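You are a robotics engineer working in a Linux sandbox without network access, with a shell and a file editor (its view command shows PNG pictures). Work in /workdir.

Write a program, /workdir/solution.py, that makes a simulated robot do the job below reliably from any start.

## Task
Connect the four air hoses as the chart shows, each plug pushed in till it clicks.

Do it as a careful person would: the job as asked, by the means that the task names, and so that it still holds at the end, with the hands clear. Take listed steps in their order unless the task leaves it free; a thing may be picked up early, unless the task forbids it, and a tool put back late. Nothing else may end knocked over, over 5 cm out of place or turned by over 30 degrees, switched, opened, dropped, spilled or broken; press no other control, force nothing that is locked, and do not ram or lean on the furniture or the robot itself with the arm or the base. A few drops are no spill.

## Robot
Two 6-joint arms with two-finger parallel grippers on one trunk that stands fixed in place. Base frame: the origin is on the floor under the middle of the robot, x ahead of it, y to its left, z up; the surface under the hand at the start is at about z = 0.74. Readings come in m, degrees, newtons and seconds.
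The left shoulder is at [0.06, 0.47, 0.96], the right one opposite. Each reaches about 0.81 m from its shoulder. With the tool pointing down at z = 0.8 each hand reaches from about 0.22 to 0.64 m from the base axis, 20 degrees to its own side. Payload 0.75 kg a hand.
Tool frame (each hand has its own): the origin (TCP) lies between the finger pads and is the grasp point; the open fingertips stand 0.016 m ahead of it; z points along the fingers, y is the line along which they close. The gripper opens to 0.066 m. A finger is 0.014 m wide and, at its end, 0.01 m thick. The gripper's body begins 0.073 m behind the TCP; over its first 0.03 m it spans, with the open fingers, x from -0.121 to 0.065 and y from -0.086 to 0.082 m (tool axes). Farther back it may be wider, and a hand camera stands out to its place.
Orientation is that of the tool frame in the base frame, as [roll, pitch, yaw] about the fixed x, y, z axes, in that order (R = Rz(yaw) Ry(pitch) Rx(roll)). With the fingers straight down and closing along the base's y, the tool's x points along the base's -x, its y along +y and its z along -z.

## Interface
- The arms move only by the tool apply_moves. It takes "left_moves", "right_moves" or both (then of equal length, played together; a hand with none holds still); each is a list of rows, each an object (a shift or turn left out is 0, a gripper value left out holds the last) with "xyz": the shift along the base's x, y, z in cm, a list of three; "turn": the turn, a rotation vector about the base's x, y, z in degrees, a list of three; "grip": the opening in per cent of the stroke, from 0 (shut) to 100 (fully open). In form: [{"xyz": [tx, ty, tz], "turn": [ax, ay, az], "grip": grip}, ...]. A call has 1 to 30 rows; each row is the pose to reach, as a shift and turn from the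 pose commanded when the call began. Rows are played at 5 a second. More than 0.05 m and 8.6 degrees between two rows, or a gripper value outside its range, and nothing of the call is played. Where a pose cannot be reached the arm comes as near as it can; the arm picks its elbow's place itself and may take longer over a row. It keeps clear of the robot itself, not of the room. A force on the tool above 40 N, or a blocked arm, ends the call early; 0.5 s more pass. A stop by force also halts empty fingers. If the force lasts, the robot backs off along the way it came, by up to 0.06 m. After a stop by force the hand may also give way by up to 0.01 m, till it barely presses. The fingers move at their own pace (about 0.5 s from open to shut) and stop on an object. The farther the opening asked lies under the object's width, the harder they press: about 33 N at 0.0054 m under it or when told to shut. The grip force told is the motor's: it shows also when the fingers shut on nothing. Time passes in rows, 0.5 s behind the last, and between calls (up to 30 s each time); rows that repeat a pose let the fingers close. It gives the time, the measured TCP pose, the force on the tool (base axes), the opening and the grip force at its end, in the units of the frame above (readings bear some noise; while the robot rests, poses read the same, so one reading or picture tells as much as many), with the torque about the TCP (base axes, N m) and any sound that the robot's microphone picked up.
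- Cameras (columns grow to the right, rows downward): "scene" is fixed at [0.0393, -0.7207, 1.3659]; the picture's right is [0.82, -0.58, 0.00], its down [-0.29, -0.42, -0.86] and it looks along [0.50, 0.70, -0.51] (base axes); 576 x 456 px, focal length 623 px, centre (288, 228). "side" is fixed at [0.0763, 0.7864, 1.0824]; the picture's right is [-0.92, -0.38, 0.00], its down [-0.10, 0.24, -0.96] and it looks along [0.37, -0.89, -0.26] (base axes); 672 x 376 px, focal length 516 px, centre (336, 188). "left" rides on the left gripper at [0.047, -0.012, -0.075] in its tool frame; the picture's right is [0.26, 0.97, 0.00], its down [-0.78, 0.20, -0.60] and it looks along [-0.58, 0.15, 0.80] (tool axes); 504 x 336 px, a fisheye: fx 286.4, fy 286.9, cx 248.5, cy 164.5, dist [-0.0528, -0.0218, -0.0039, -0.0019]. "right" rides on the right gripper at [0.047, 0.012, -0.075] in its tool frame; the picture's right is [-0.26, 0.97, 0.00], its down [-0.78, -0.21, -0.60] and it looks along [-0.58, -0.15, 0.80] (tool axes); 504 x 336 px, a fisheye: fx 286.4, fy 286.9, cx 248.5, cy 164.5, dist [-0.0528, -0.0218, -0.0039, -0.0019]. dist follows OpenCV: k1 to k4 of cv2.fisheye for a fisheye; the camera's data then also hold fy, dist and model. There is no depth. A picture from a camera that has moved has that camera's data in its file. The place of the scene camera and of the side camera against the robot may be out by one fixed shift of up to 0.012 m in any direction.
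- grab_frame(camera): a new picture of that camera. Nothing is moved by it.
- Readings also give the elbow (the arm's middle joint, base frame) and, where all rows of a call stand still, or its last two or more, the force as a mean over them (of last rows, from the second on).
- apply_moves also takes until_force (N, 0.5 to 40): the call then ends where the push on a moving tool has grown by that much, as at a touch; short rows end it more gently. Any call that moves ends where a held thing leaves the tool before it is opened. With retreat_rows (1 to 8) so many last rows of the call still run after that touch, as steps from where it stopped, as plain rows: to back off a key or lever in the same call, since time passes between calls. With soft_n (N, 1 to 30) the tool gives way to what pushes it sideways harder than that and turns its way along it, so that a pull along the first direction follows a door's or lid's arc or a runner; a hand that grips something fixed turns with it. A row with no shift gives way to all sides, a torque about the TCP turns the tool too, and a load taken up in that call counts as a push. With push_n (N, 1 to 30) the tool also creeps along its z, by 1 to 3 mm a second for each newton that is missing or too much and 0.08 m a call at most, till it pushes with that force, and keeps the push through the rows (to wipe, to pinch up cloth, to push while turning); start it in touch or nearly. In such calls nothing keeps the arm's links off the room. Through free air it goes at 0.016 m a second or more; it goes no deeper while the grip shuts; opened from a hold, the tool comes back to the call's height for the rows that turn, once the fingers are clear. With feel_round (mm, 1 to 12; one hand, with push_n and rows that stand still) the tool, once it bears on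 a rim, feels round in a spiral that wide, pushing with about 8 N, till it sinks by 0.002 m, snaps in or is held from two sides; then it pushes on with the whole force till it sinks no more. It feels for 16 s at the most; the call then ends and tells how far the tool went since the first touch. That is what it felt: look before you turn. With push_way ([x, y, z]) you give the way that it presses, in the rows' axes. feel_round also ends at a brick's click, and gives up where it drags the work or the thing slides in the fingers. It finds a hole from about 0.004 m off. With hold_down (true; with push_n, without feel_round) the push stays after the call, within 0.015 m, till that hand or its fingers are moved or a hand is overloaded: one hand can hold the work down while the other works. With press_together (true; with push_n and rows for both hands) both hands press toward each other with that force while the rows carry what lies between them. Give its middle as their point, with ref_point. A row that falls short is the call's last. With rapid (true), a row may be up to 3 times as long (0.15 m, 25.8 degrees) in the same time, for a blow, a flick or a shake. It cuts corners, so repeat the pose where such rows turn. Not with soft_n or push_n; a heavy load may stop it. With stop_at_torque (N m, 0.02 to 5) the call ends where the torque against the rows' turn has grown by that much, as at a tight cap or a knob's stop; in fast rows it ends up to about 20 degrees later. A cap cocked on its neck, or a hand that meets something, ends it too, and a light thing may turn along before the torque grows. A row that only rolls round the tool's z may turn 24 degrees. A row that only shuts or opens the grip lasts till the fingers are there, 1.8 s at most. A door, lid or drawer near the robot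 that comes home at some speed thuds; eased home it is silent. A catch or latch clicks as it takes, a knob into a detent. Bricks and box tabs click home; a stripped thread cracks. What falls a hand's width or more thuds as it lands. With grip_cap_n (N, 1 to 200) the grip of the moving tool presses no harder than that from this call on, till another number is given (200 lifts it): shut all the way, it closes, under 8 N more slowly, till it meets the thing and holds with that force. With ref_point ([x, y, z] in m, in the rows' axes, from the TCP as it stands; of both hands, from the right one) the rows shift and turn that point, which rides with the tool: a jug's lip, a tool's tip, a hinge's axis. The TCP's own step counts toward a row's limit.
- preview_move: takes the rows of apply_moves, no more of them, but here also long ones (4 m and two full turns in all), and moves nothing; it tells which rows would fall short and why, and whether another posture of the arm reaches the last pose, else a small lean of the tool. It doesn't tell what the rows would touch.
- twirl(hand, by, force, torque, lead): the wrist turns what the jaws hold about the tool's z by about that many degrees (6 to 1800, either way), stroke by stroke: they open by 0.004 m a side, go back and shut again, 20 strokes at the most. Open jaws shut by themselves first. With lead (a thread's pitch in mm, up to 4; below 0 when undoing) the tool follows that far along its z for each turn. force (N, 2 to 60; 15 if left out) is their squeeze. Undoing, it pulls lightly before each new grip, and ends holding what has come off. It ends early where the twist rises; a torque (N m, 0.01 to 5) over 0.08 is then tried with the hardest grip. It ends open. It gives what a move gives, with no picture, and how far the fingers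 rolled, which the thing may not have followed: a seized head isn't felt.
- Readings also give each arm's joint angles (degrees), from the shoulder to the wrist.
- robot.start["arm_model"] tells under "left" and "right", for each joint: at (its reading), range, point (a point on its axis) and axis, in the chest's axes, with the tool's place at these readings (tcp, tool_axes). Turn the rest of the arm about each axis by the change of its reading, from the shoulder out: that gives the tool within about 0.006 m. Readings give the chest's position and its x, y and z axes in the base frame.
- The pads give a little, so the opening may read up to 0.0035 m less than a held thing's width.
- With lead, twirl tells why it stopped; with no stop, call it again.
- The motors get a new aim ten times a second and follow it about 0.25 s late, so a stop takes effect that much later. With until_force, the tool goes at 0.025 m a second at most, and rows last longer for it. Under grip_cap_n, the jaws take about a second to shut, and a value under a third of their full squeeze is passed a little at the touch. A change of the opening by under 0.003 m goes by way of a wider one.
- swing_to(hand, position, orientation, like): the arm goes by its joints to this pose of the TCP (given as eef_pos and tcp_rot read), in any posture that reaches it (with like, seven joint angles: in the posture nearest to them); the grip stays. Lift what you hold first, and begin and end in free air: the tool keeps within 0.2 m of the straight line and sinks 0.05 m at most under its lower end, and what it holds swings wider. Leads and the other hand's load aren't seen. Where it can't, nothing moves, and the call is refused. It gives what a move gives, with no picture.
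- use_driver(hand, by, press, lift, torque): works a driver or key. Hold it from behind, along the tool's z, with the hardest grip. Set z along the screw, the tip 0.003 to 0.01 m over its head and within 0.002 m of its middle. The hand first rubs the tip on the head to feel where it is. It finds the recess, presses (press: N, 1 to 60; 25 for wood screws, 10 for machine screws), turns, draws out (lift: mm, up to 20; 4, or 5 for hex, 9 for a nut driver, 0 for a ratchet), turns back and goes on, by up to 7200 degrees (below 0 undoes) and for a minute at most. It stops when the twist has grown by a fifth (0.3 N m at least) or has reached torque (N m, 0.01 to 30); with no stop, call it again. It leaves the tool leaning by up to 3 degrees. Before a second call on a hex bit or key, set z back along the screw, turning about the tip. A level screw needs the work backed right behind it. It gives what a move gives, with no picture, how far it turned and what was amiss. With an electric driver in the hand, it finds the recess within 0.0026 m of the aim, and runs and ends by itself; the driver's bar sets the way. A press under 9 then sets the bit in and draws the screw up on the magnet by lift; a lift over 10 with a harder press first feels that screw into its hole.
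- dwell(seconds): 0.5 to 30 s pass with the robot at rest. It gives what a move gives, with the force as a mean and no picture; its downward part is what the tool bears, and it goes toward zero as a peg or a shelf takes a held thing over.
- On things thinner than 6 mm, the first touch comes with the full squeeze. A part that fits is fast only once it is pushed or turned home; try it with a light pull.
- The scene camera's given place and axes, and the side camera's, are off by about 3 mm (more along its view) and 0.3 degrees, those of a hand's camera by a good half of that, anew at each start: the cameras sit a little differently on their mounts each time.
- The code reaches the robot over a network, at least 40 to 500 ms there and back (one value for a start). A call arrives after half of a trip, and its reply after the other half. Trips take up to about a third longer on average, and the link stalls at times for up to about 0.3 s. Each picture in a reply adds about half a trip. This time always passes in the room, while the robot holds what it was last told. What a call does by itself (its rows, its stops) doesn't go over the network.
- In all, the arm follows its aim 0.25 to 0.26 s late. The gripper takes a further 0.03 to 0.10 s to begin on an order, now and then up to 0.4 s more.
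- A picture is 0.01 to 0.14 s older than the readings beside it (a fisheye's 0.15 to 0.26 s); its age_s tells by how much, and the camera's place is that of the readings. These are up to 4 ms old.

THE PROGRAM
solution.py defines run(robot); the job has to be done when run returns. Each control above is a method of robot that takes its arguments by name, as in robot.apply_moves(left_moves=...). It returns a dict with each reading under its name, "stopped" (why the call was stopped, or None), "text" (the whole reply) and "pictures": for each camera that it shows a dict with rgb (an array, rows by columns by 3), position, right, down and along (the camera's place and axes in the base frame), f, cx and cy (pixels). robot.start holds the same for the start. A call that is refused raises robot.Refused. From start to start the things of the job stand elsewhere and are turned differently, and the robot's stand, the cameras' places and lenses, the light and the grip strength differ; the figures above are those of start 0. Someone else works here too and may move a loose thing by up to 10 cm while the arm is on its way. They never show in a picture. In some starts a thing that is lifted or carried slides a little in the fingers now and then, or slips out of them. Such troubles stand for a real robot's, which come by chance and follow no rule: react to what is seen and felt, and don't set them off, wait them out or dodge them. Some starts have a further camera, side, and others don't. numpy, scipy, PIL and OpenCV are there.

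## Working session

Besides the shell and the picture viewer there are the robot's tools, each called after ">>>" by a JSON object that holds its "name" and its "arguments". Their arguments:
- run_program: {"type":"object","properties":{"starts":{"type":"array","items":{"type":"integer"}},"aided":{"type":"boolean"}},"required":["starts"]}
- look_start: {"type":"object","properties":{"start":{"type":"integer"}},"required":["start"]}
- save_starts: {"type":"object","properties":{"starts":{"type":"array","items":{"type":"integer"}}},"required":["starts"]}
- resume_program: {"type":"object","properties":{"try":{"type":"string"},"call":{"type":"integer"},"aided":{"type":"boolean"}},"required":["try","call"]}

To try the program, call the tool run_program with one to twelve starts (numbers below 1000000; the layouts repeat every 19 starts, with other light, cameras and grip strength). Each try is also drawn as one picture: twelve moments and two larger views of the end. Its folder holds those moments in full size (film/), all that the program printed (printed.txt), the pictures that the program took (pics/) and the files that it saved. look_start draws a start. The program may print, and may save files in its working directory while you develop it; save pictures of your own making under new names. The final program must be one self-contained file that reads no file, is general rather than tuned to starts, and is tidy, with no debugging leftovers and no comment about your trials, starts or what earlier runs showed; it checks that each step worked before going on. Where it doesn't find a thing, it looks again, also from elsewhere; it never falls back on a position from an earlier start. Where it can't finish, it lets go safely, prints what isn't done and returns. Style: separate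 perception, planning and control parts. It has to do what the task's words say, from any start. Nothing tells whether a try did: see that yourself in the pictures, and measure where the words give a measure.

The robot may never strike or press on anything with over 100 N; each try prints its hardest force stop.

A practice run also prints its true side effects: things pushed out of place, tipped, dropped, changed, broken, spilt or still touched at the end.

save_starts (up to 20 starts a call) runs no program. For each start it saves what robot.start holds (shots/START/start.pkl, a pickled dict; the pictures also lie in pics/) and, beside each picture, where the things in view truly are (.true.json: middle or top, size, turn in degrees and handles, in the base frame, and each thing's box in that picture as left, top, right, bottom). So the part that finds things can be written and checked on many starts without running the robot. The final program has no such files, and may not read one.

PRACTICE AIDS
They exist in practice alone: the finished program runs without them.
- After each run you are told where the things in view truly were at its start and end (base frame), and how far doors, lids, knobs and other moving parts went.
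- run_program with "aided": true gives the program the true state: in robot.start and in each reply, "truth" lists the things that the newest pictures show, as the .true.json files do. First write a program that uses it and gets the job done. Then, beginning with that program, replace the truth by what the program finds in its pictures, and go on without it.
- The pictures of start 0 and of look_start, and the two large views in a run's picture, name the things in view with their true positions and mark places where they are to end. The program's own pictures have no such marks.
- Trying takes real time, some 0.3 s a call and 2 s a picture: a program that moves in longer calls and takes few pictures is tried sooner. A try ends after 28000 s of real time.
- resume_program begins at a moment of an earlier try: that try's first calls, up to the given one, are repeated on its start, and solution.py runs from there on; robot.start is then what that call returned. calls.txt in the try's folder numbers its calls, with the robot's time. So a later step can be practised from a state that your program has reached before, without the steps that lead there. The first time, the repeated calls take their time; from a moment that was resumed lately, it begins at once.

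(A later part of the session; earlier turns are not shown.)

```bash
cd /workdir && cat src/p3_chart.py && sed -n 1,260p src/p4_planning.py
```

```text
# --- the chart ------------------------------------------------------------------------

# Chart frame: origin on the table under its middle, x away from the reader. The board leans back.
CHART_LEAN = np.radians(30)
CHART_ROWS = 0.27 - 0.055 * np.arange(4)
CHART_GUESS = np.array([0.74, 0.0, 0.0])
CHART_BAR = (0.131, -0.039)
CHART_NUMBER = (0.183, 0.138)
CHART_WORD = (-0.047, -0.182)


def on_chart(ys, heights):
    """A grid of points on the board, row by row; heights are measured along its slope."""
    y, up = np.meshgrid(ys, heights)
    return np.dstack([up * np.sin(CHART_LEAN) - 0.125, y, up * np.cos(CHART_LEAN)])


def chart_field(row, span):
    return on_chart(np.linspace(*span, int((span[0] - span[1]) / 0.0008)),
                    CHART_ROWS[row] + np.linspace(0.0295, -0.0105, 50))


def plate_field(port):
    half, low, high = NAME_PLATE if port in DEVICE_PORTS else NUMBER_PLATE
    y, z = np.meshgrid(np.arange(half - 0.0012, 0.0012 - half, -0.0003),
                       np.arange(high - 0.0015, low + 0.0015, -0.0003))
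    return np.dstack([0 * y, PORT_Y[port] + y, z])


def sure_match(likeness, least, margin):
    """The column for each row in the best pairing, or None if that isn't clearly the right one."""
    rows = np.arange(len(likeness))
    pairings = sorted(itertools.permutations(rows), key=lambda columns: -likeness[rows, columns].sum())
    best, second = (likeness[rows, columns] for columns in pairings[:2])
    return pairings[0] if best.min() > least and best.sum() - second.sum() > margin else None


def find_chart(picture, covered):
    """The pose at which the chart's bars fit the coloured pixels best."""
    coloured = np.any(list(picture.traces.values()), axis=0)
    evidence = np.where(covered, 0, np.where(coloured, 1, -0.4)).astype(np.float32)
    evidence = cv2.GaussianBlur(evidence, (0, 0), 2)
    along = np.linspace(CHART_BAR[0] - 0.004, CHART_BAR[1] + 0.004, 12)
    bars = on_chart(along, CHART_ROWS).reshape(-1, 3)
    beside = on_chart(along[::3], np.r_[CHART_ROWS - 0.011, CHART_ROWS + 0.011])
    beyond = on_chart(np.add(CHART_BAR, (0.005, -0.005)), CHART_ROWS)
    blank = np.vstack([beside.reshape(-1, 3), beyond.reshape(-1, 3)])

    def found(points, places, yaw):
        pixels = picture.project(places[:, None] + points @ turn(Z, yaw).T)
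        return sample(evidence, pixels) * picture.shows(pixels)

    best = CHART_GUESS
    for reach, counts in (((0.15, 0.27, 0.4), (51, 55, 15)), ((0.02, 0.02, 0.1), (11, 11, 11)),
                          ((0.006, 0.006, 0.02), (9, 9, 5))):
        xs, ys, yaws = map(np.linspace, best - reach, best + reach, counts)
        places = np.array(list(itertools.product(xs, ys, [TABLE_Z])))
        scores = np.array([found(bars, places, yaw).sum(axis=1)
                           - np.maximum(found(blank, places, yaw), 0).sum(axis=1) for yaw in yaws])
        yaw, place = np.unravel_index(scores.argmax(), scores.shape)
        best = np.r_[places[place, :2], yaws[yaw]]
    return frame(turn(Z, best[2]), (*best[:2], TABLE_Z))


def bar_colours(picture, covered, chart):
    """The colour of each row's bar, or None if four bars of different colours don't show."""
    pixels = picture.project(carry(chart, on_chart(np.linspace(*CHART_BAR, 40), CHART_ROWS)))
    shares = [(sample(grown(picture.traces[colour] & ~covered, 2) * 1.0, pixels)
               * picture.shows(pixels)).mean(axis=1) for colour in COLOURS]
    match = sure_match(np.transpose(shares), 0.15, 0.3)
    return match and [COLOURS[index] for index in match]


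@dataclass
class Label:
    """Writing brought to a standard place and size, and how well its field showed."""
    ink: np.ndarray
    detail: float


def letters(marks):
    """The marks that are letters: those at the field's border, and specks, belong to its frame."""
    _, parts, stats, _ = cv2.connectedComponentsWithStats(marks.astype(np.uint8))
    heights, areas = stats[:, cv2.CC_STAT_HEIGHT], stats[:, cv2.CC_STAT_AREA]
    heights[np.r_[0, parts[0], parts[-1], parts[:, 0], parts[:, -1]]] = 0
    return ((heights > 0.5 * heights.max()) & (areas > 0.12 * heights.max() * heights))[parts]


def read_label(picture, field, covered, layer):
    """The writing on a field, in which it is the stronger in this layer; None if it isn't all in view."""
    pixels = picture.project(field)
    uncovered = 1 - picture.flattened(covered, field).mean()
    if picture.shows(pixels).mean() < 0.97 or uncovered < 0.75:
        return None
    grey = picture.flattened(picture.layers[layer], field)
    paper, strongest = np.percentile(grey, (35, 98))
    ink = np.clip((grey - paper) / (strongest - paper + 1e-6), 0, 1)
    ink = ink * grown(letters(ink > 0.5), 2)
    if ink.mean() < 0.04 or strongest - paper < 0.08:
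        return None
    moments = cv2.moments(ink)
    middle = np.array([moments["m10"], moments["m01"]]) / moments["m00"]
    size = 2.1 * np.sqrt(np.array([moments["mu20"], moments["mu02"]]) / moments["m00"])
    standard = np.dstack(np.meshgrid(np.linspace(-1, 1, 72), np.linspace(-1, 1, 24)))
    ink = cv2.GaussianBlur(sample(ink, middle + size * standard), (0, 0), 1.2)
    area = cv2.contourArea(pixels[[0, 0, -1, -1], [0, -1, -1, 0]].astype(np.float32))
    return Label(unit((ink - ink.mean()).ravel()), area * uncovered ** 3)


class Chart:
    """Gathers the chart's rows and the fixture's plates from many pictures, and matches them.

    A plate goes by the name of its port, a field of the chart by its row and its span.
    """

    COLUMNS = ((CHART_NUMBER, VALVE_PORTS, "light"), (CHART_WORD, DEVICE_PORTS, "dark"))
    ROWS = range(len(CHART_ROWS))

    def __init__(self):
        self.pose = frame(position=(*CHART_GUESS[:2], TABLE_Z))
        self.colours = None
        self.labels = {}

    def read_plates(self, picture, fixture):
        for _, ports, layer in self.COLUMNS:
            for port in ports:
                field = carry(fixture, plate_field(port))
                self._keep(port, read_label(picture, field, picture.hidden, layer))

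    def read_rows(self, picture, fixture):
        covered = picture.hidden | fixture_silhouette(picture, fixture)
        pose = find_chart(picture, covered)
        colours = bar_colours(picture, covered, pose)
        if colours:
            self.pose, self.colours = pose, colours
            for row, (span, _, layer) in itertools.product(self.ROWS, self.COLUMNS):
                field = carry(pose, chart_field(row, span))
                self._keep((row, span), read_label(picture, field, covered, layer))

    def _keep(self, name, label):
        if label:
            labels = self.labels.get(name, []) + [label]
            self.labels[name] = sorted(labels, key=lambda label: -label.detail)[:4]

    def _likeness(self, span, ports):
        """For each row and port, how alike their labels are at best; 0 where one is unread."""
        def best(first, second):
            pairs = itertools.product(self.labels.get(first, []), self.labels.get(second, []))
            return max((a.ink @ b.ink for a, b in pairs), default=0)

        return np.array([[best((row, span), port) for port in ports] for row in self.ROWS])

    def _doubtful(self):
        """The plates and the fields that are unread or, if none is, those that are like no other."""
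        ports, fields = [], []
        for span, column_ports, _ in self.COLUMNS:
            weak = self._likeness(span, column_ports) < 0.85
            fields += [(row, span) for row in self.ROWS if weak[row].all()]
            ports += [port for port, column in zip(column_ports, weak.T) if column.all()]
        unread = [[name for name in names if name not in self.labels] for names in (ports, fields)]
        return unread if any(unread) else (ports, fields)

    def worth_of_pictures(self, fixture):
        """A function that tells how much a picture would add to the reading."""
        ports, fields = self._doubtful()
        plates = [carry(fixture, plate_field(port)[::10, ::10]) for port in ports]
        fields = [carry(self.pose, chart_field(*name)[::7, ::7]) for name in fields]
        bars = carry(self.pose, on_chart(np.linspace(*CHART_BAR, 10), CHART_ROWS))

        def worth(picture):
            def clear(points, covered):
                pixels = picture.project(points)
                return picture.shows(pixels, 10) & (sample(covered, pixels) == 0)

            fingers = grown(picture.hidden, 10) * 1.0
            blocked = fingers + fixture_silhouette(picture, fixture)
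            value = sum(0.12 / picture.range_to(plate).max() for plate in plates if clear(plate, fingers).all())
            if clear(bars, blocked).mean(axis=1).min() > 0.25:
                value += sum(clear(field, blocked).mean() ** 8 for field in fields)
            return value

        return worth

    def wiring(self, by_elimination=False):
        """For each colour its valve port and its device's port; None while that isn't sure.
        By elimination, one row of a column may be unread."""
        demands = (-1, 0.12) if by_elimination else (0.72, 0.2)
        valves, devices = (sure_match(self._likeness(span, ports), *demands) for span, ports, _ in self.COLUMNS)
        if not (valves and devices):
            return None
        return {colour: (VALVE_PORTS[valve], DEVICE_PORTS[device])
                for colour, valve, device in zip(self.colours, valves, devices)}


# ======================================================================================
# Planning
# ======================================================================================

STAND_OFF = 0.018
CARRY_Z = TABLE_Z + 0.08
HOVER = 0.065
PLATFORM = np.array([[(-0.5, -0.7, 0.0), (0.185, 0.7, 0.845)]])
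CHART_ZONE = np.array([[(0.085, -0.6, -0.04), (0.4, 0.6, 0.3)]])


def box_edges(low, high, spacing=0.009):
    """Points along the twelve edges of a box."""
    axes = [np.linspace(a, b, int((b - a) / spacing) + 2) for a, b in zip(low, high)]
    points = np.array(list(itertools.product(*axes)))
    return points[((points == low) | (points == high)).sum(axis=1) >= 2]


HAND_POINTS = np.vstack([box_edges(low, high) for low, high in HAND_BOXES])


@functools.lru_cache(maxsize=32)
def finger_points(opening):
    sections = [finger_sections(opening, side) for side in (-1, 1)]
    return np.vstack([np.linspace(a, b, 5).reshape(-1, 3) for finger in sections
                      for a, b in zip(finger, finger[1:])])


def gap_to_boxes(points, boxes):
    """The least distance between the points and the boxes; below zero if a point is inside."""
    outside = np.maximum(boxes[:, 0] - points[:, None], points[:, None] - boxes[:, 1])
    return np.sqrt((np.maximum(outside, 0) ** 2).sum(axis=2).min()) or outside.max(axis=2).min()


def backed(tool, length):
    """The tool drawn back along its fingers."""
    return moved(tool, -length * tool[:3, 2])


def patch(x_range, y_range):
    """Points that cover a rectangle in a plug's level plane."""
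    xs, ys = np.meshgrid(np.arange(*x_range, 0.002), np.arange(*y_range, 0.002))
    return np.c_[xs.ravel(), ys.ravel(), np.zeros(xs.size)]


SPOT_CORE = patch((-0.024, 0.026), (-0.022, 0.023))
SPOT_SURROUND = patch((-0.06, 0.036), (-0.034, 0.035))[::3]


@dataclass(frozen=True)
class Part:
    """What the fingers close on: how far ahead of the TCP its middle comes to lie, between which
    widths the opening then reads, and the rolls and skews (degrees) that the hand may have."""
    name: str
    depth: float
    widths: tuple
    slants: tuple


SIDES = Part("barrel", 0.009, (0.0135, 0.018),
             (*itertools.product((0, 7, -7, 14, -14), (0, 15, -15, 180, 165, -165)), (21, 0), (-21, 0)))
ENDS = Part("barrel's ends", 0.0195, (0.025, 0.031),
            (*itertools.product((0,), (90, 78, 102, -90, -78, -102)),))
HOSE = Part("hose", 0.009, (0.001, 0.006),
            (*itertools.product((0, 7, -7), (0, 20, -20, 180, 160, -160)),))


@dataclass
class Grip:
    """A part that lies on the table, the opening with which the fingers come down round it, and
    how high their tips stay above the table."""
    part: Part
    pose: np.ndarray
    opening: float
    rise: float = 0.001
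    cost: float = 0.0

    def tool(self, lean, roll=0, skew=0):
        axes = tool_axes(heading(self.pose) + np.radians(skew), *np.radians([lean, roll]))
        tool = frame(axes, self.pose[:3, 3] - self.part.depth * axes[:, 2])
        lowest = carry(tool, finger_points(0))[:, 2].min()
        return backed(tool, max(0, TABLE_Z + self.rise - lowest) / -axes[2, 2])

    def finger_room(self, side):
        """Points on the table where the finger on this side comes down and closes."""
        room = patch((-0.013, 0.012), (self.part.widths[1] / 2 + 0.0015, self.opening / 2 + 0.005))
        return carry(self.pose, room * (1, side, 1))


def barrel_grip(pose, opening=0.031, **options):
    return Grip(SIDES, ahead_of(pose, -0.002), opening, **options)


@functools.lru_cache
def usual_hold(lean=28):
    """A plug's pose in the tool's frame after a square grasp."""
    pose = lying_pose(0, 0, 0)
    return squared(inverse(barrel_grip(pose).tool(lean)) @ pose)


@dataclass
class Grasp:
    """A grip with the hand's lean, roll and skew; direct if the hand can go on to the plug's port."""
    hand: str
    grip: Grip
    angles: tuple
    direct: bool
    cost: float = 0.0

    def tool(self):
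        return self.grip.tool(*self.angles)

    def hold(self, plug):
        return Hold(self.hand, self.tool, self.grip.part, plug)

    def likeness(self, other):
        """From 0 to 1: how much two grasps have in common."""
        if self.grip.part is not other.grip.part:
            return 0
        alike = (self.grip.opening == other.grip.opening, self.angles == other.angles)
        return 0.4 + (self.hand == other.hand) * np.dot((0.2, 0.4), alike)


@dataclass
class Step:
    plug: Plug
    grasp: Grasp


class Hold:
    """A plug in the hand, taken with the tool at the pose tool. Its poses in the tool's frame are
    resting, as it lay, and pose, as last seen. It is firm if it can be pushed into a port, snared
    if a hose is between the fingers with it, and doubtful if it may be caught on something else."""

    def __init__(self, hand, tool, part, plug):
        self.hand, self.tool, self.part, self.plug = hand, tool, part, plug
        self.resting = self.pose = (squared if part is SIDES else np.copy)(inverse(tool) @ plug.pose)
        self.firm = self.snared = self.doubtful = False


@dataclass
class Approach:
    """A held plug's way into a port, with the hand rolled about the port's axis."""
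    fixture: np.ndarray
    port: int
    held: np.ndarray
    roll: float

    def tool(self, depth, aside=(0, 0)):
        plug = port_pose(self.fixture, self.port, depth, self.roll)
        return moved(plug, self.fixture[:3, 1:3] @ aside) @ inverse(self.held)

    def tip(self, tool):
        """Where the plug's tip is, from the middle of the port's mouth."""
        return carry(inverse(self.fixture) @ tool @ self.held, PLUG_TIP * X) - PORT_Y[self.port] * Y

    def entered(self, tool):
        return self.tip(tool)[0] > 0.0045


class Planner:
    LEANS = (28, 35, 22, 16, 8, 0)
    HAND_OVER_COST = 4
    # How far a way rises over its ends, and how far it draws back from the fixture meanwhile.
    DETOURS = ((0, 0), (0.03, 0), (0, 0.04), (0.03, 0.04), (0.06, 0), (0.06, 0.05), (0.1, 0), (0.15, 0),
               (0.15, 0.06))

    def __init__(self, calibration, bench):
        self.calibration, self.bench = calibration, bench
        self.failures, self.laid_down, self.handed_over = [], [], None
        self.first_headings = {}

    def note(self, step, failed, laid_down):
        """Remember how a step went."""
        self.failures += [step] * failed
        self.laid_down += [step.plug.port] * laid_down
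        self.handed_over = step.plug.port if laid_down and not failed else None

    # --- reach and clearance ---

    def reaches(self, hand, tool, tight=False):
        """Whether the arm has this pose inside its range, neither stretched nor at a straight wrist."""
        joints = self.calibration.joints(hand, tool)
        limits = self.calibration.chains[hand].limits + np.radians([2.5, -2.5])
        _, _, elbow, forearm, bend, _ = np.degrees(joints)
        return (np.all((joints > limits[:, 0]) & (joints < limits[:, 1])) and abs(forearm) < 125
                and elbow > (28 if tight else 36) and bend > (10 if tight else 14))

    def clearance(self, tool, opening, ignored=None):
        """How far the hand stays from the fixture, the chart, the robot's platform and the plugs."""
        fingers, body = carry(tool, finger_points(opening)), carry(tool, HAND_POINTS)
        points = np.vstack([fingers, body])
        local = carry(inverse(self.calibration.fixture), points)
        boxes = [FIXTURE_BOXES, CHART_ZONE] + [
            [[(-0.04, PORT_Y[port] - 0.008, -0.008), (0, PORT_Y[port] + 0.008, 0.008)]]
            for port in self.bench.home]
        gaps = [gap_to_boxes(local, np.vstack(boxes)), gap_to_boxes(points, PLATFORM),
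                body[:, 2].min() - TABLE_Z - 0.018]
        for plug in self.bench.loose:
            if plug is not ignored and distance(plug.pose, tool) < 0.09:
                gaps.append(0.002 + gap_to_boxes(carry(inverse(plug.pose), fingers), np.array(
                    [[(PLUG_TAIL, -0.008, -0.008), (PLUG_TIP - 0.004, 0.008, 0.008)]])))
        return min(gaps)

    def highest(self, hand, tool, most):
        """The pose raised as far as the hand reaches, up to this much."""
        poses = [moved(tool, rise * Z) for rise in np.linspace(most, 0, 6)]
        return next((pose for pose in poses if self.reaches(hand, pose, tight=True)), tool)

    def keeps_hose_free(self, hold, goal):
        """Whether the wrist gets to the goal the way round that doesn't wind the hose about the fingers."""
        slack = turn(Z, self.first_headings.get(hold.plug.colour, 0) / 3) @ X

        def winding(tool):
            joints = self.calibration.joints(hold.hand, tool)
            axes = self.calibration.chains[hold.hand].posture(joints)[1]
            return axes[:, 2] @ joints - angle_about(Z, slack, (tool @ hold.resting)[:3, 0])

        return abs(winding(goal) - winding(hold.tool)) < np.pi

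    def route(self, hand, start, goal, opening, load=None, height=0.0):
        """Joint readings to pass between two tool poses, at this height or as low as is clear.

        Near its ends a way may be as narrow as they are. None if no way is clear.
        """
        def room(tool):
            return min(self.clearance(tool, opening), self._load_clearance(tool, load) + 0.008)

        def is_clear(tool):
            needed = min(0.012, *(gap - 0.002 + 0.05 * distance(tool, end) for end, gap in ends))
            return tool[2, 3] > floor and room(tool) > needed

        ends = [(start, room(start)), (goal, room(goal))]
        floor = min(start[2, 3], goal[2, 3], TABLE_Z + 0.08) - 0.012
        for rise, back in self.DETOURS if ends[1][1] > 0 else ():
            level = max(start[2, 3], goal[2, 3], height) + rise if rise or back else height
            over = [moved(end, (-back, 0, max(0, level - end[2, 3]))) for end, _ in ends] * bool(level)
            path = [self.calibration.joints(hand, pose) for pose in (start, *over, goal)]
            if all(is_clear(self.calibration.tool(hand, joints)) for first, second in zip(path, path[1:])
                   for joints in np.linspace(first, second, 12)):
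                return path[1:]
        return None

    def _load_clearance(self, tool, load):
        if load is None:
            return np.inf
        points = carry(inverse(self.calibration.fixture) @ tool @ load, PLUG_POINTS)
        return gap_to_boxes(points, FIXTURE_BOXES)

    # --- insertions ---

    def approach(self, hand, port, held, tight=False, first_roll=0.0):
        """The least rolled way in which this hand can put the held plug into the port, or None."""
        for roll in [first_roll, *np.radians([0, 8, -8, 16, -16, 24, -24] + [30, -30] * tight)]:
            approach = Approach(self.calibration.fixture, port, held, roll)
            home, outside = approach.tool(NIPPLE_LENGTH), approach.tool(-STAND_OFF)
            poses = (approach.tool(NIPPLE_LENGTH + 0.004), outside, moved(outside, 0.04 * Z))
            if (all(self.reaches(hand, pose, tight) for pose in poses)
                    and min(self.clearance(backed(home, back), 0.026) for back in (0, 0.02))
```

```bash
cd /workdir && sed -n 260,500p src/p4_planning.py && cat src/p6_job.py
```

```text
                    and min(self.clearance(backed(home, back), 0.026) for back in (0, 0.02))
                    > (0.001 if tight else 0.003)):
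                return approach
        return None

    def approach_with(self, hold, tight=False):
        """The way into its port for a plug as it is held, or None."""
        approach = self.approach(hold.hand, hold.plug.port, hold.pose, tight)
        return approach if approach and self.keeps_hose_free(hold, approach.tool(0)) else None

    def strongest_approach(self, port):
        """The hand that reaches a seated plug with its elbow bent the most, and its approach."""
        def elbow(choice):
            hand, approach = choice
            return self.calibration.joints(hand, approach.tool(0))[2] if approach else -np.inf

        return max(((hand, self.approach(hand, port, usual_hold(), True)) for hand in HANDS), key=elbow)

    # --- grasps ---

    def _grips(self, plug):
        """A plug can be taken across its barrel or, where there is no room, along it or by its hose."""
        grips, pieces = [], self.bench.hose_behind(plug)
        if plug in self.bench.loose:
            covered = plug in self.bench.covered or self._under_seated_hose(plug)
            grips = [barrel_grip(plug.pose, cost=10 * covered),
                     barrel_grip(plug.pose, 0.024, cost=0.6 + 10 * covered),
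                     Grip(ENDS, plug.pose, 0.037, cost=2 + 3 * covered)]
            pieces += [flattened(ahead_of(plug.pose, -0.045), HOSE_RADIUS)] * bool(plug.lead > 0.5)
        grips += [Grip(HOSE, piece, 0.02, -0.001, 2 + 45 * distance(piece, plug.pose)) for piece in pieces]
        for grip in grips:
            grip.cost += self._crowding(grip)
        return grips

    def _under_seated_hose(self, plug):
        """Whether the plug lies right before a port, under the hose that comes out of it."""
        ahead, aside, _ = carry(inverse(self.calibration.fixture), plug.pose[:3, 3])
        return ahead > -0.07 and any(abs(aside - PORT_Y[port]) < 0.015 for port in self.bench.home)

    def _crowding(self, grip):
        """A cost for hoses that lie where the fingers go; the highest for one that runs across."""
        sides = [self.bench.clutter(grip.finger_room(side)) for side in (-1, 1)]
        if grip.part is ENDS:
            return 0.5 * self._crowding(barrel_grip(grip.pose)) * (min(sides) > 0.05)
        return min(8, 35 * sum(sides)) + 6 * (min(sides) > 0.05)

    def _grasps(self, hand, plug):
        """All grasps of a plug with their costs, whether there is room for them or not."""
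        failures = [step.grasp for step in self.failures if step.plug.port == plug.port]
        hand_over = self.HAND_OVER_COST + 2 * self.laid_down.count(plug.port)
        grips = self._grips(plug)
        for lean in self.LEANS:
            approach = self.approach(hand, plug.port, usual_hold(lean))
            for grip in grips:
                for roll, skew in grip.part.slants:
                    direct = bool(approach) and grip.part is SIDES and skew == 0 and abs(roll) < 15
                    askew = abs((skew + 45) % 90 - 45)
                    cost = (grip.cost + abs(lean - 28) / 20 + (abs(roll) / 9) ** 1.5 + askew / 7
                            + 3 * (abs(skew) > 135) + (3 * abs(approach.roll) if direct else hand_over))
                    grasp = Grasp(hand, grip, (lean, roll, skew), direct, cost)
                    grasp.cost += 2.7 * sum(map(grasp.likeness, failures))
                    yield grasp

    def best_grasp(self, hand, plug, like=None):
        """The easiest grasp or None; one like an earlier one is kept unless another is clearly better."""
        def kept(grasp):
            return (like is not None and grasp.likeness(like) > 0.7
                    and distance(grasp.grip.pose, like.grip.pose) < 0.02)

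        for grasp in sorted(self._grasps(hand, plug), key=lambda grasp: grasp.cost - 1.5 * kept(grasp)):
            poses = [backed(grasp.tool, back) for back in (0, HOVER, 0.03)]
            if (all(self.reaches(hand, pose, kept(grasp)) for pose in poses[:2])
                    and all(self.clearance(pose, grasp.grip.opening, plug) > 0.0035 - 0.002 * kept(grasp)
                            for pose in poses)
                    and (not grasp.direct or self.approach_with(grasp.hold(plug), tight=True))):
                return grasp
        return None

    # --- handing over by way of the table ---

    def best_spot(self, hold, shunned=()):
        """Where to lay the held plug down, for a hand to take it squarely and put it into its port."""
        best, best_cost = None, np.inf
        for cost, *place in self._spots(hold):
            if cost >= best_cost:
                break
            spot = lying_pose(*place)
            tool = spot @ inverse(hold.resting)
            if (all(distance(spot, other) > 0.045 for other in shunned)
                    and self.reaches(hold.hand, tool) and self.reaches(hold.hand, moved(tool, 0.07 * Z))
                    and self.clearance(tool, hold.part.widths[1] + 0.012, hold.plug) > 0.012
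                    and self.keeps_hose_free(hold, tool)):
                cost += self._cost_to_go_on(spot, hold.plug)
                if cost < best_cost:
                    best, best_cost = spot, cost
        return best

    def _cost_to_go_on(self, spot, plug):
        """Nothing if a hand can take the plug from this spot to its port, more if it only can take it."""
        able = [hand for hand in HANDS if spot is not None and self._takes_easily(hand, spot, plug)]
        if any(self.approach_with(Hold(hand, spot @ inverse(usual_hold()), SIDES, replace(plug, pose=spot)))
               for hand in able):
            return 0
        return self.HAND_OVER_COST * (1 if able else 3)

    def _spots(self, hold):
        """Free places with their costs, the cheapest first. A loose hold makes a long way costly, and so
        does a twin that could be swung over the table's edge. A plug that is led by its hose keeps well
        off that edge. A snared plug goes just far enough for the hose to spring off it."""
        plug = hold.plug
        others = [other for other in self.bench.loose if other is not plug]
        awaited = {other.port for other in others} - {None}
        colours = [colour for colour in COLOURS if colour != plug.colour]
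        target = port_pose(self.calibration.fixture, plug.port)
        twin_at_risk = any(other.colour == plug.colour and other.pose[0, 3] < self._edge() + 0.11
                           for other in others)
        spots = []
        nearest = self._edge() + (0.15 if hold.part is HOSE else 0.08)
        for x, y in itertools.product(np.arange(nearest, target[0, 3] - 0.015, 0.015),
                                      np.arange(-0.36, 0.37, 0.015)):
            yaw, strain = self._at_rest(plug, lying_pose(x, y, 0)[:3, 3])
            spot = lying_pose(x, y, yaw)
            way = distance(spot, plug.pose)
            if (strain > 10 or any(self._in_the_way(other, plug, spot) for other in others)
                    or hold.snared and not 0.03 < way < 0.07):
                continue
            hose = carry(spot, np.outer(np.linspace(-0.14, 0, 12), X))
            cost = ((6 if hold.firm else 16) * way + 300 * twin_at_risk * max(0, way - 0.11)
                    + 5 * distance(spot, target) + strain
                    + 0.2 * sum(self._overhang(port, spot) for port in awaited)
                    + 80 * self.bench.clutter(carry(spot, SPOT_CORE), colours)
                    + 20 * self.bench.clutter(carry(spot, SPOT_SURROUND), colours)
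                    + sum(1.5 for other in others if other.colour != plug.colour
                          and np.linalg.norm(hose - other.pose[:3, 3], axis=1).min() < 0.035))
            spots.append((cost, x, y, yaw))
        return sorted(spots)

    def _edge(self):
        return self.calibration.fixture[0, 3] - TABLE_DEPTH

    def _at_rest(self, plug, place):
        """The heading that its hose gives a plug laid down here, and a cost for bending or stretching it."""
        fixture = self.calibration.fixture
        for port, colour in self.bench.home.items():
            if colour == plug.colour:
                chord = place - carry(port_pose(fixture, port), (-0.035, 0, 0))
                length, way = np.linalg.norm(chord[:2]), np.sign(PORT_Y[plug.port] - PORT_Y[port])
                bend = np.radians(np.interp(length, (0.14, 0.22), (90, 60)))
                strain = 60 * max(0, 0.19 - length, length - (HOSE_LENGTH - 0.12))
                return (np.arctan2(chord[1], chord[0]) - way * bend,
                        strain if way * chord[1] > 0 else np.inf)
        ahead, aside, _ = carry(inverse(plug.pose), place)
        return heading(plug.pose) + np.arctan2(aside, 0.2 + ahead), 15 * max(0, -ahead)

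    @staticmethod
    def _in_the_way(other, plug, spot):
        """Whether another plug lies by the spot or, on the same hose, may be dragged there."""
        ahead, aside, _ = carry(inverse(other.pose), spot[:3, 3])
        dragged = other.pose[:3, 0] @ (spot - plug.pose)[:3, 3] * (other.colour == plug.colour)
        nearest = np.clip(ahead, min(0, dragged), max(0, dragged))
        return np.hypot(ahead, aside) < 0.05 or np.hypot(ahead - nearest, aside) < 0.035

    def _takes_easily(self, hand, spot, plug):
        """Whether the usual grasp is open to this hand even if the plug comes to lie a little off."""
        offsets = ((0.012, 0, 0), (0, -0.012 * SIDE[hand], 0), (0, 0, 0.25), (0, 0, -0.25))
        tools = [lying_pose(*(np.r_[spot[:2, 3], heading(spot)] + offset)) @ inverse(usual_hold())
                 for offset in offsets]
        return all(self.reaches(hand, tool) and self.reaches(hand, backed(tool, HOVER))
                   and self.clearance(tool, 0.031, plug) > 0.005 for tool in tools)

    # --- the order of work ---

    def assign_ports(self, wiring):
        """Give each loose plug a port; the two ends of a hose keep their sides, so that it doesn't curl."""
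        for colour, ports in wiring.items():
            plugs = [plug for plug in self.bench.loose if plug.colour == colour]
            free = sorted(set(ports) - set(self.bench.home) - {plug.port for plug in plugs})
            plugs = [plug for plug in plugs if plug.port is None]
            ahead = sum(plug.pose[:3, 0] for plug in plugs) + 0.01 * X
            for plug, port in zip(sorted(plugs, key=lambda plug: plug.pose[:3, 3] @ np.cross(ahead, Z)), free):
                plug.port = port
                self.first_headings.setdefault(colour, angle_about(Z, X, ahead))

    def next_step(self, wiring):
        """The plug to take next with its grasp, or None."""
        def least_rank(plug):
            return self._patience(plug) - 10 * (plug.port == self.handed_over)

        self.assign_ports(wiring)
        best, best_rank = None, np.inf
        for plug in sorted(self.bench.loose, key=least_rank):
            if least_rank(plug) >= best_rank:
                break
            for grasp in filter(None, (self.best_grasp(hand, plug) for hand in HANDS)):
                rank = (0.05 * grasp.cost + 6 * (grasp.grip.part is HOSE)
                        + (least_rank(plug) if grasp.direct else self._patience(plug)))
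                if rank < best_rank and not grasp.direct:
                    rank += 1.5 * self._cost_to_go_on(self.best_spot(grasp.hold(plug)), plug)
                if rank < best_rank:
                    best, best_rank = Step(plug, grasp), rank
        return best

    def tug(self, colour, port):
        """For a plug that is out of sight or reach: a step that draws the far end of its hose
        toward the middle of the table, or None."""
        fixture = self.calibration.fixture
        root = next((port_pose(fixture, home) for home in self.bench.home if self.bench.home[home] == colour),
                    moved(fixture, -0.12 * X))
        for piece in sorted(self.bench.hose_pieces(colour), key=lambda piece: -distance(piece, root))[:10]:
            piece = piece if piece[:3, 0] @ (piece - root)[:3, 3] > 0 else reversed_pose(piece)
            plug = Plug(colour, flattened(ahead_of(piece, 0.07)), 0.0, np.inf, port)
            for grasp in filter(None, (self.best_grasp(hand, plug) for hand in HANDS)):
                if self.best_spot(grasp.hold(plug)) is not None:
                    return Step(plug, grasp)
        return None

    def _patience(self, plug):
        """How well a plug can wait. Near the fixture a hose will soon cover it. Near the table's edge
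        one may push it off, and if its twin is missing, that may hang there and pull at it. It should
        wait for a hose on it to go, and for plugs before its port."""
        others = [other for other in self.bench.loose if other.colour != plug.colour]
        room = np.vstack([barrel_grip(plug.pose, 0.028).finger_room(side) for side in (-1, 1)])
        covered = self.bench.clutter(room, {other.colour for other in others})
        tries = [step.plug.port for step in self.failures] + self.laid_down
        alone = len(others) + 1 == len(self.bench.loose)
        at_risk = alone and (self.bench.wanted(plug.colour) == 2 or plug.pose[0, 3] < self._edge() + 0.085)
        return (25 * (self.calibration.fixture[0, 3] - plug.pose[0, 3]) + 4 * (plug.port in VALVE_PORTS)
                + min(4, 30 * covered) + sum(self._overhang(plug.port, other.pose) for other in others)
                + 1.5 * tries.count(plug.port) - 6 * at_risk)

    def _overhang(self, port, pose):
        """From 0 to 10: how much a plug in this port, and its hose, hang over a plug that lies here."""
        gap = np.linalg.norm((port_pose(self.calibration.fixture, port) - pose)[:2, 3])
        return np.interp(gap, (0.07, 0.105), (10, 0))


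# ======================================================================================
# Job
# ======================================================================================

OVERVIEWS = ((0.33, 0.05, 0.94, 0, 36), (0.33, -0.04, 0.94, 0, 30), (0.33, 0.15, 0.94, 0, 36),
             (0.37, 0.05, 0.93, 0, 32), (0.3, 0.05, 0.92, 0, 42))
LOOK_OUTS = (Hands.PARKED, (0.34, 0.2, 0.95, -85, 0), (0.34, 0.12, 0.95, 80, 0),
             (0.34, 0.3, 0.95, 80, 0), (0.24, 0.12, 0.98, 0, -5), (0.25, 0.3, 0.97, 0, -5),
             (0.26, 0.02, 0.96, 0, 0), (0.32, 0.06, 0.94, 0, 12), (0.32, 0.2, 0.94, 0, 12),
             (0.32, 0.34, 0.94, 0, 12))
MOST_STEPS = 40


def calibration_poses(hand, fixture):
    """Poses that show the fixture's face from near by and from several sides."""
    side = SIDE[hand]
    for back, y, z, yaw, lean, roll in ((0.15, 0.14, 0.93, 0, 32, 0), (0.11, 0.12, 0.86, 30, 30, 0),
                                        (0.12, 0.1, 0.85, -75, 25, 15), (0.09, 0.17, 0.85, -40, 25, -10),
                                        (0.08, 0.06, 0.84, 0, 30, -15), (0.09, 0.27, 0.84, 0, 32, 5)):
        place = (fixture[0, 3] - back, side * max(0.02, y + side * fixture[1, 3]), z)
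        yield frame(tool_axes(*np.radians([side * yaw, lean, side * roll])), place)


class Job:
    def __init__(self, robot):
        self.link = Link(robot)
        start = robot.start
        chest = frame(nearest_rotation(np.array(start["chest axes"]).T), start["chest position"])
        chains = {hand: Chain(start["arm_model"][hand], chest) for hand in HANDS}
        mounts = {}
        for hand in HANDS:
            data = start["pictures"][hand]
            axes = nearest_rotation(np.array([data["right"], data["down"], data["along"]]).T)
            mounts[hand] = inverse(self.link.read_pose(hand)) @ frame(axes, data["position"])
        self.calibration, self.chart, self.bench = Calibration(chains, mounts), Chart(), Bench()
        self.planner = Planner(self.calibration, self.bench)
        self.eyes = Eyes(self.link, self.calibration, self.chart, self.bench)
        self.hands = Hands(self.link, self.calibration, self.planner, self.eyes)
        self.pressed_again, self.tugged = [], []

    # --- looking ---

    def stand(self, hand, pose):
        """The arm, brought to this pose with open fingers; None if it doesn't get there."""
        arm = self.hands.arms[hand]
        twist = twist_between(arm.tool, pose)
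        if np.linalg.norm(twist[:3]) < 0.02 and np.linalg.norm(twist[3:]) < 0.15:
            return arm
        if self._is_free(hand, pose) and attempt(
                lambda: self.hands.go(self.hands.take_turn(hand), pose, FULL_OPENING)):
            return arm
        return None

    def _is_free(self, hand, pose):
        return self.planner.reaches(hand, pose) and self.planner.clearance(pose, FULL_OPENING) > 0.025

    def look_from(self, hand, pose, **reading):
        arm = self.stand(hand, pose)
        if arm:
            self.eyes.look(arm, **reading)

    def _views(self, places):
        views = [(hand, look_out(hand, *place)) for hand in HANDS for place in places]
        return [view for view in views if self._is_free(*view)]

    def _face_views(self, *stands):
        """Views toward the fixture from all along it; a stand is distance, height and lean."""
        return self._views([(self.calibration.fixture[0, 3] - back, y, z, yaw, lean)
                            for back, z, lean in stands
                            for y in np.arange(-0.08, 0.4, 0.04) for yaw in (0, -20)])

    def _take_best(self, views, worth):
        """Take out the view whose picture is worth the most, less the effort of getting there."""
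        def promise(view):
            hand, pose = view
            other = self.hands.arms[other_hand(hand)]
            effort = distance(self.hands.arms[hand].tool, pose)
            if effort > 0.02:
                effort += distance(other.tool, look_out(other.hand, *Hands.PARKED))
            return worth(self.eyes.imagine(hand, pose)) - effort

        return views.pop(np.argmax([promise(view) for view in views]))

    def calibrate(self, hand):
        """Look at the fixture from several sides; returns whether it was seen often enough."""
        for place in OVERVIEWS:
            self.look_from(hand, look_out(hand, *place), plates=True, rows=True)
            if self.calibration.count(hand):
                break
        for _ in range(2):
            for pose in calibration_poses(hand, self.calibration.fixture):
                if self.calibration.count(hand):
                    self.look_from(hand, pose, plates=True)
            if self.calibration.count(hand) >= 4:
                return True
        return False

    def read_chart(self):
        """The wiring, after as many looks at chart and plates as it takes; None if it stays unsure."""
        views = self._face_views((0.1, 0.86, 32), (0.16, 0.99, 38), (0.16, 1.06, 38), (0.08, 1.08, 32))
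        for _ in range(14):
            if self.chart.wiring():
                break
            fixture = self.calibration.fixture
            view = self._take_best(views, self.chart.worth_of_pictures(fixture))
            self.look_from(*view, plates=True, rows=True)
        return self.chart.wiring(by_elimination=True)

    def survey(self, most_views):
        """Look over the table until all loose plugs are seen."""
        views = self._views(LOOK_OUTS)
        for _ in range(min(most_views, len(views))):
            if self.bench.accounted_for():
                return
            self.look_from(*self._take_best(views, self.bench.worth_of_pictures(self.calibration.fixture)))

    def inspect(self, colours):
        """Look at all of these ports and note which of them hold their plugs."""
        views, unseen = self._face_views((0.1, 0.89, 26)), dict(colours)
        for _ in range(8):
            if not unseen:
                return
            arm = self.stand(*self._take_best(views, lambda picture: sum(
                shows_port(picture, self.calibration.fixture, port) for port in unseen)))
            for port in self.check_ports(arm, unseen, 0.0014) if arm else ():
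                del unseen[port]

    def check_ports(self, arm, colours, slack):
        """Note which of these ports hold their plugs; returns the ports that were in view.

        A plug is pushed again if it wasn't heard to click, may have been pulled at since, or seems
        short of home by more than slack.
        """
        depths = self.eyes.look_at_ports(arm, colours)
        for port, depth in depths.items():
            self.bench.home.pop(port, None)
            pushes, settled = self.pressed_again.count(port), port in self.hands.clicked - self.hands.strained
            if depth is None:
                self.hands.clicked.discard(port)
            elif pushes > 2 or settled and NIPPLE_LENGTH - depth < slack * (1 + pushes):
                self.bench.seat(port, colours[port])
            else:
                self.press_again(Plug(colours[port], port_pose(self.calibration.fixture, port, depth),
                                      1.5, 0.0, port))
        return list(depths)

    # --- working ---

    def work(self, step):
        """Take a plug and put it into its port or, if this hand can't, lay it down for a better grasp."""
        arm, plug = self.hands.arms[step.grasp.hand], step.plug
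        worked = attempt(lambda: self._plug_in(arm, step))
        self.planner.note(step, not worked, self.free_hand(arm))
        self.bench.disturb()
        if distance(arm.tool, port_pose(self.calibration.fixture, plug.port)) < 0.07:
            self.check_ports(arm, {plug.port: plug.colour}, 0.003)

    def _plug_in(self, arm, step):
        self.hands.pick(step)
        if self.hands.insert(arm, step.grasp.direct):
            self.bench.seat(step.plug.port, step.plug.colour)
        elif step.grasp.direct or arm.hold.doubtful:
            raise Setback(f"the {step.plug.colour} plug can't be put in as it is held")

    def press_again(self, plug):
        self.pressed_again.append(plug.port)
        attempt(lambda: self.hands.press_seated(plug))
        if any([self.free_hand(arm) for arm in self.hands.arms.values()]):
            self.bench.loose.append(plug)
        else:
            self.bench.seat(plug.port, plug.colour)

    def free_hand(self, arm):
        """Open the hand and draw it back; returns whether it first had to lay a plug down."""
        laid_down = self.hands.set_aside(arm)
        if not laid_down:
            attempt(lambda: self.hands.let_go(arm))
        return laid_down

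    def last_resort(self, wiring, colours):
        """Look everything over; a step for what is still to do, if need be a tug at its hose, or None."""
        self.inspect(colours)
        self.bench.disturb()
        self.survey(2 * len(LOOK_OUTS))
        step = self.planner.next_step(wiring)
        for port in sorted(set(colours) - set(self.bench.home), key=self.tugged.count):
            if step is None and self.tugged.count(port) < 3:
                self.tugged.append(port)
                step = self.planner.tug(colours[port], port)
        return step

    def connect(self, wiring):
        """Work plug by plug until an inspection finds all of them home, or nothing more can be done."""
        colours = {port: colour for colour, ports in wiring.items() for port in ports}
        for _ in range(MOST_STEPS):
            self.survey(4)
            step = self.planner.next_step(wiring) or self.last_resort(wiring, colours)
            if step is None:
                break
            pops = self.link.pops
            self.work(step)
            if self.link.pops > pops:
                self.inspect(dict(self.bench.home))
        for port, colour in colours.items():
            if port not in self.bench.home:
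                print(f"Not done: a {colour} plug isn't in port {port + 1} from the left.")
            elif port not in self.hands.clicked:
                print(f"Not sure: the {colour} plug in port {port + 1} from the left wasn't heard to click.")

    def run(self):
        try:
            unready = [hand for hand in HANDS if not self.calibrate(hand)]
            if not all(self.calibrate(hand) for hand in unready):
                print("Not done: no hose is connected, as the valve block and the devices weren't found.")
            elif wiring := self.read_chart():
                self.connect(wiring)
            else:
                print("Not done: no hose is connected, as the chart couldn't be read.")
        finally:
            for hand in HANDS:
                self.free_hand(self.hands.arms[hand])
                attempt(lambda: self.hands.park(hand))


def run(robot):
    Job(robot).run()
```

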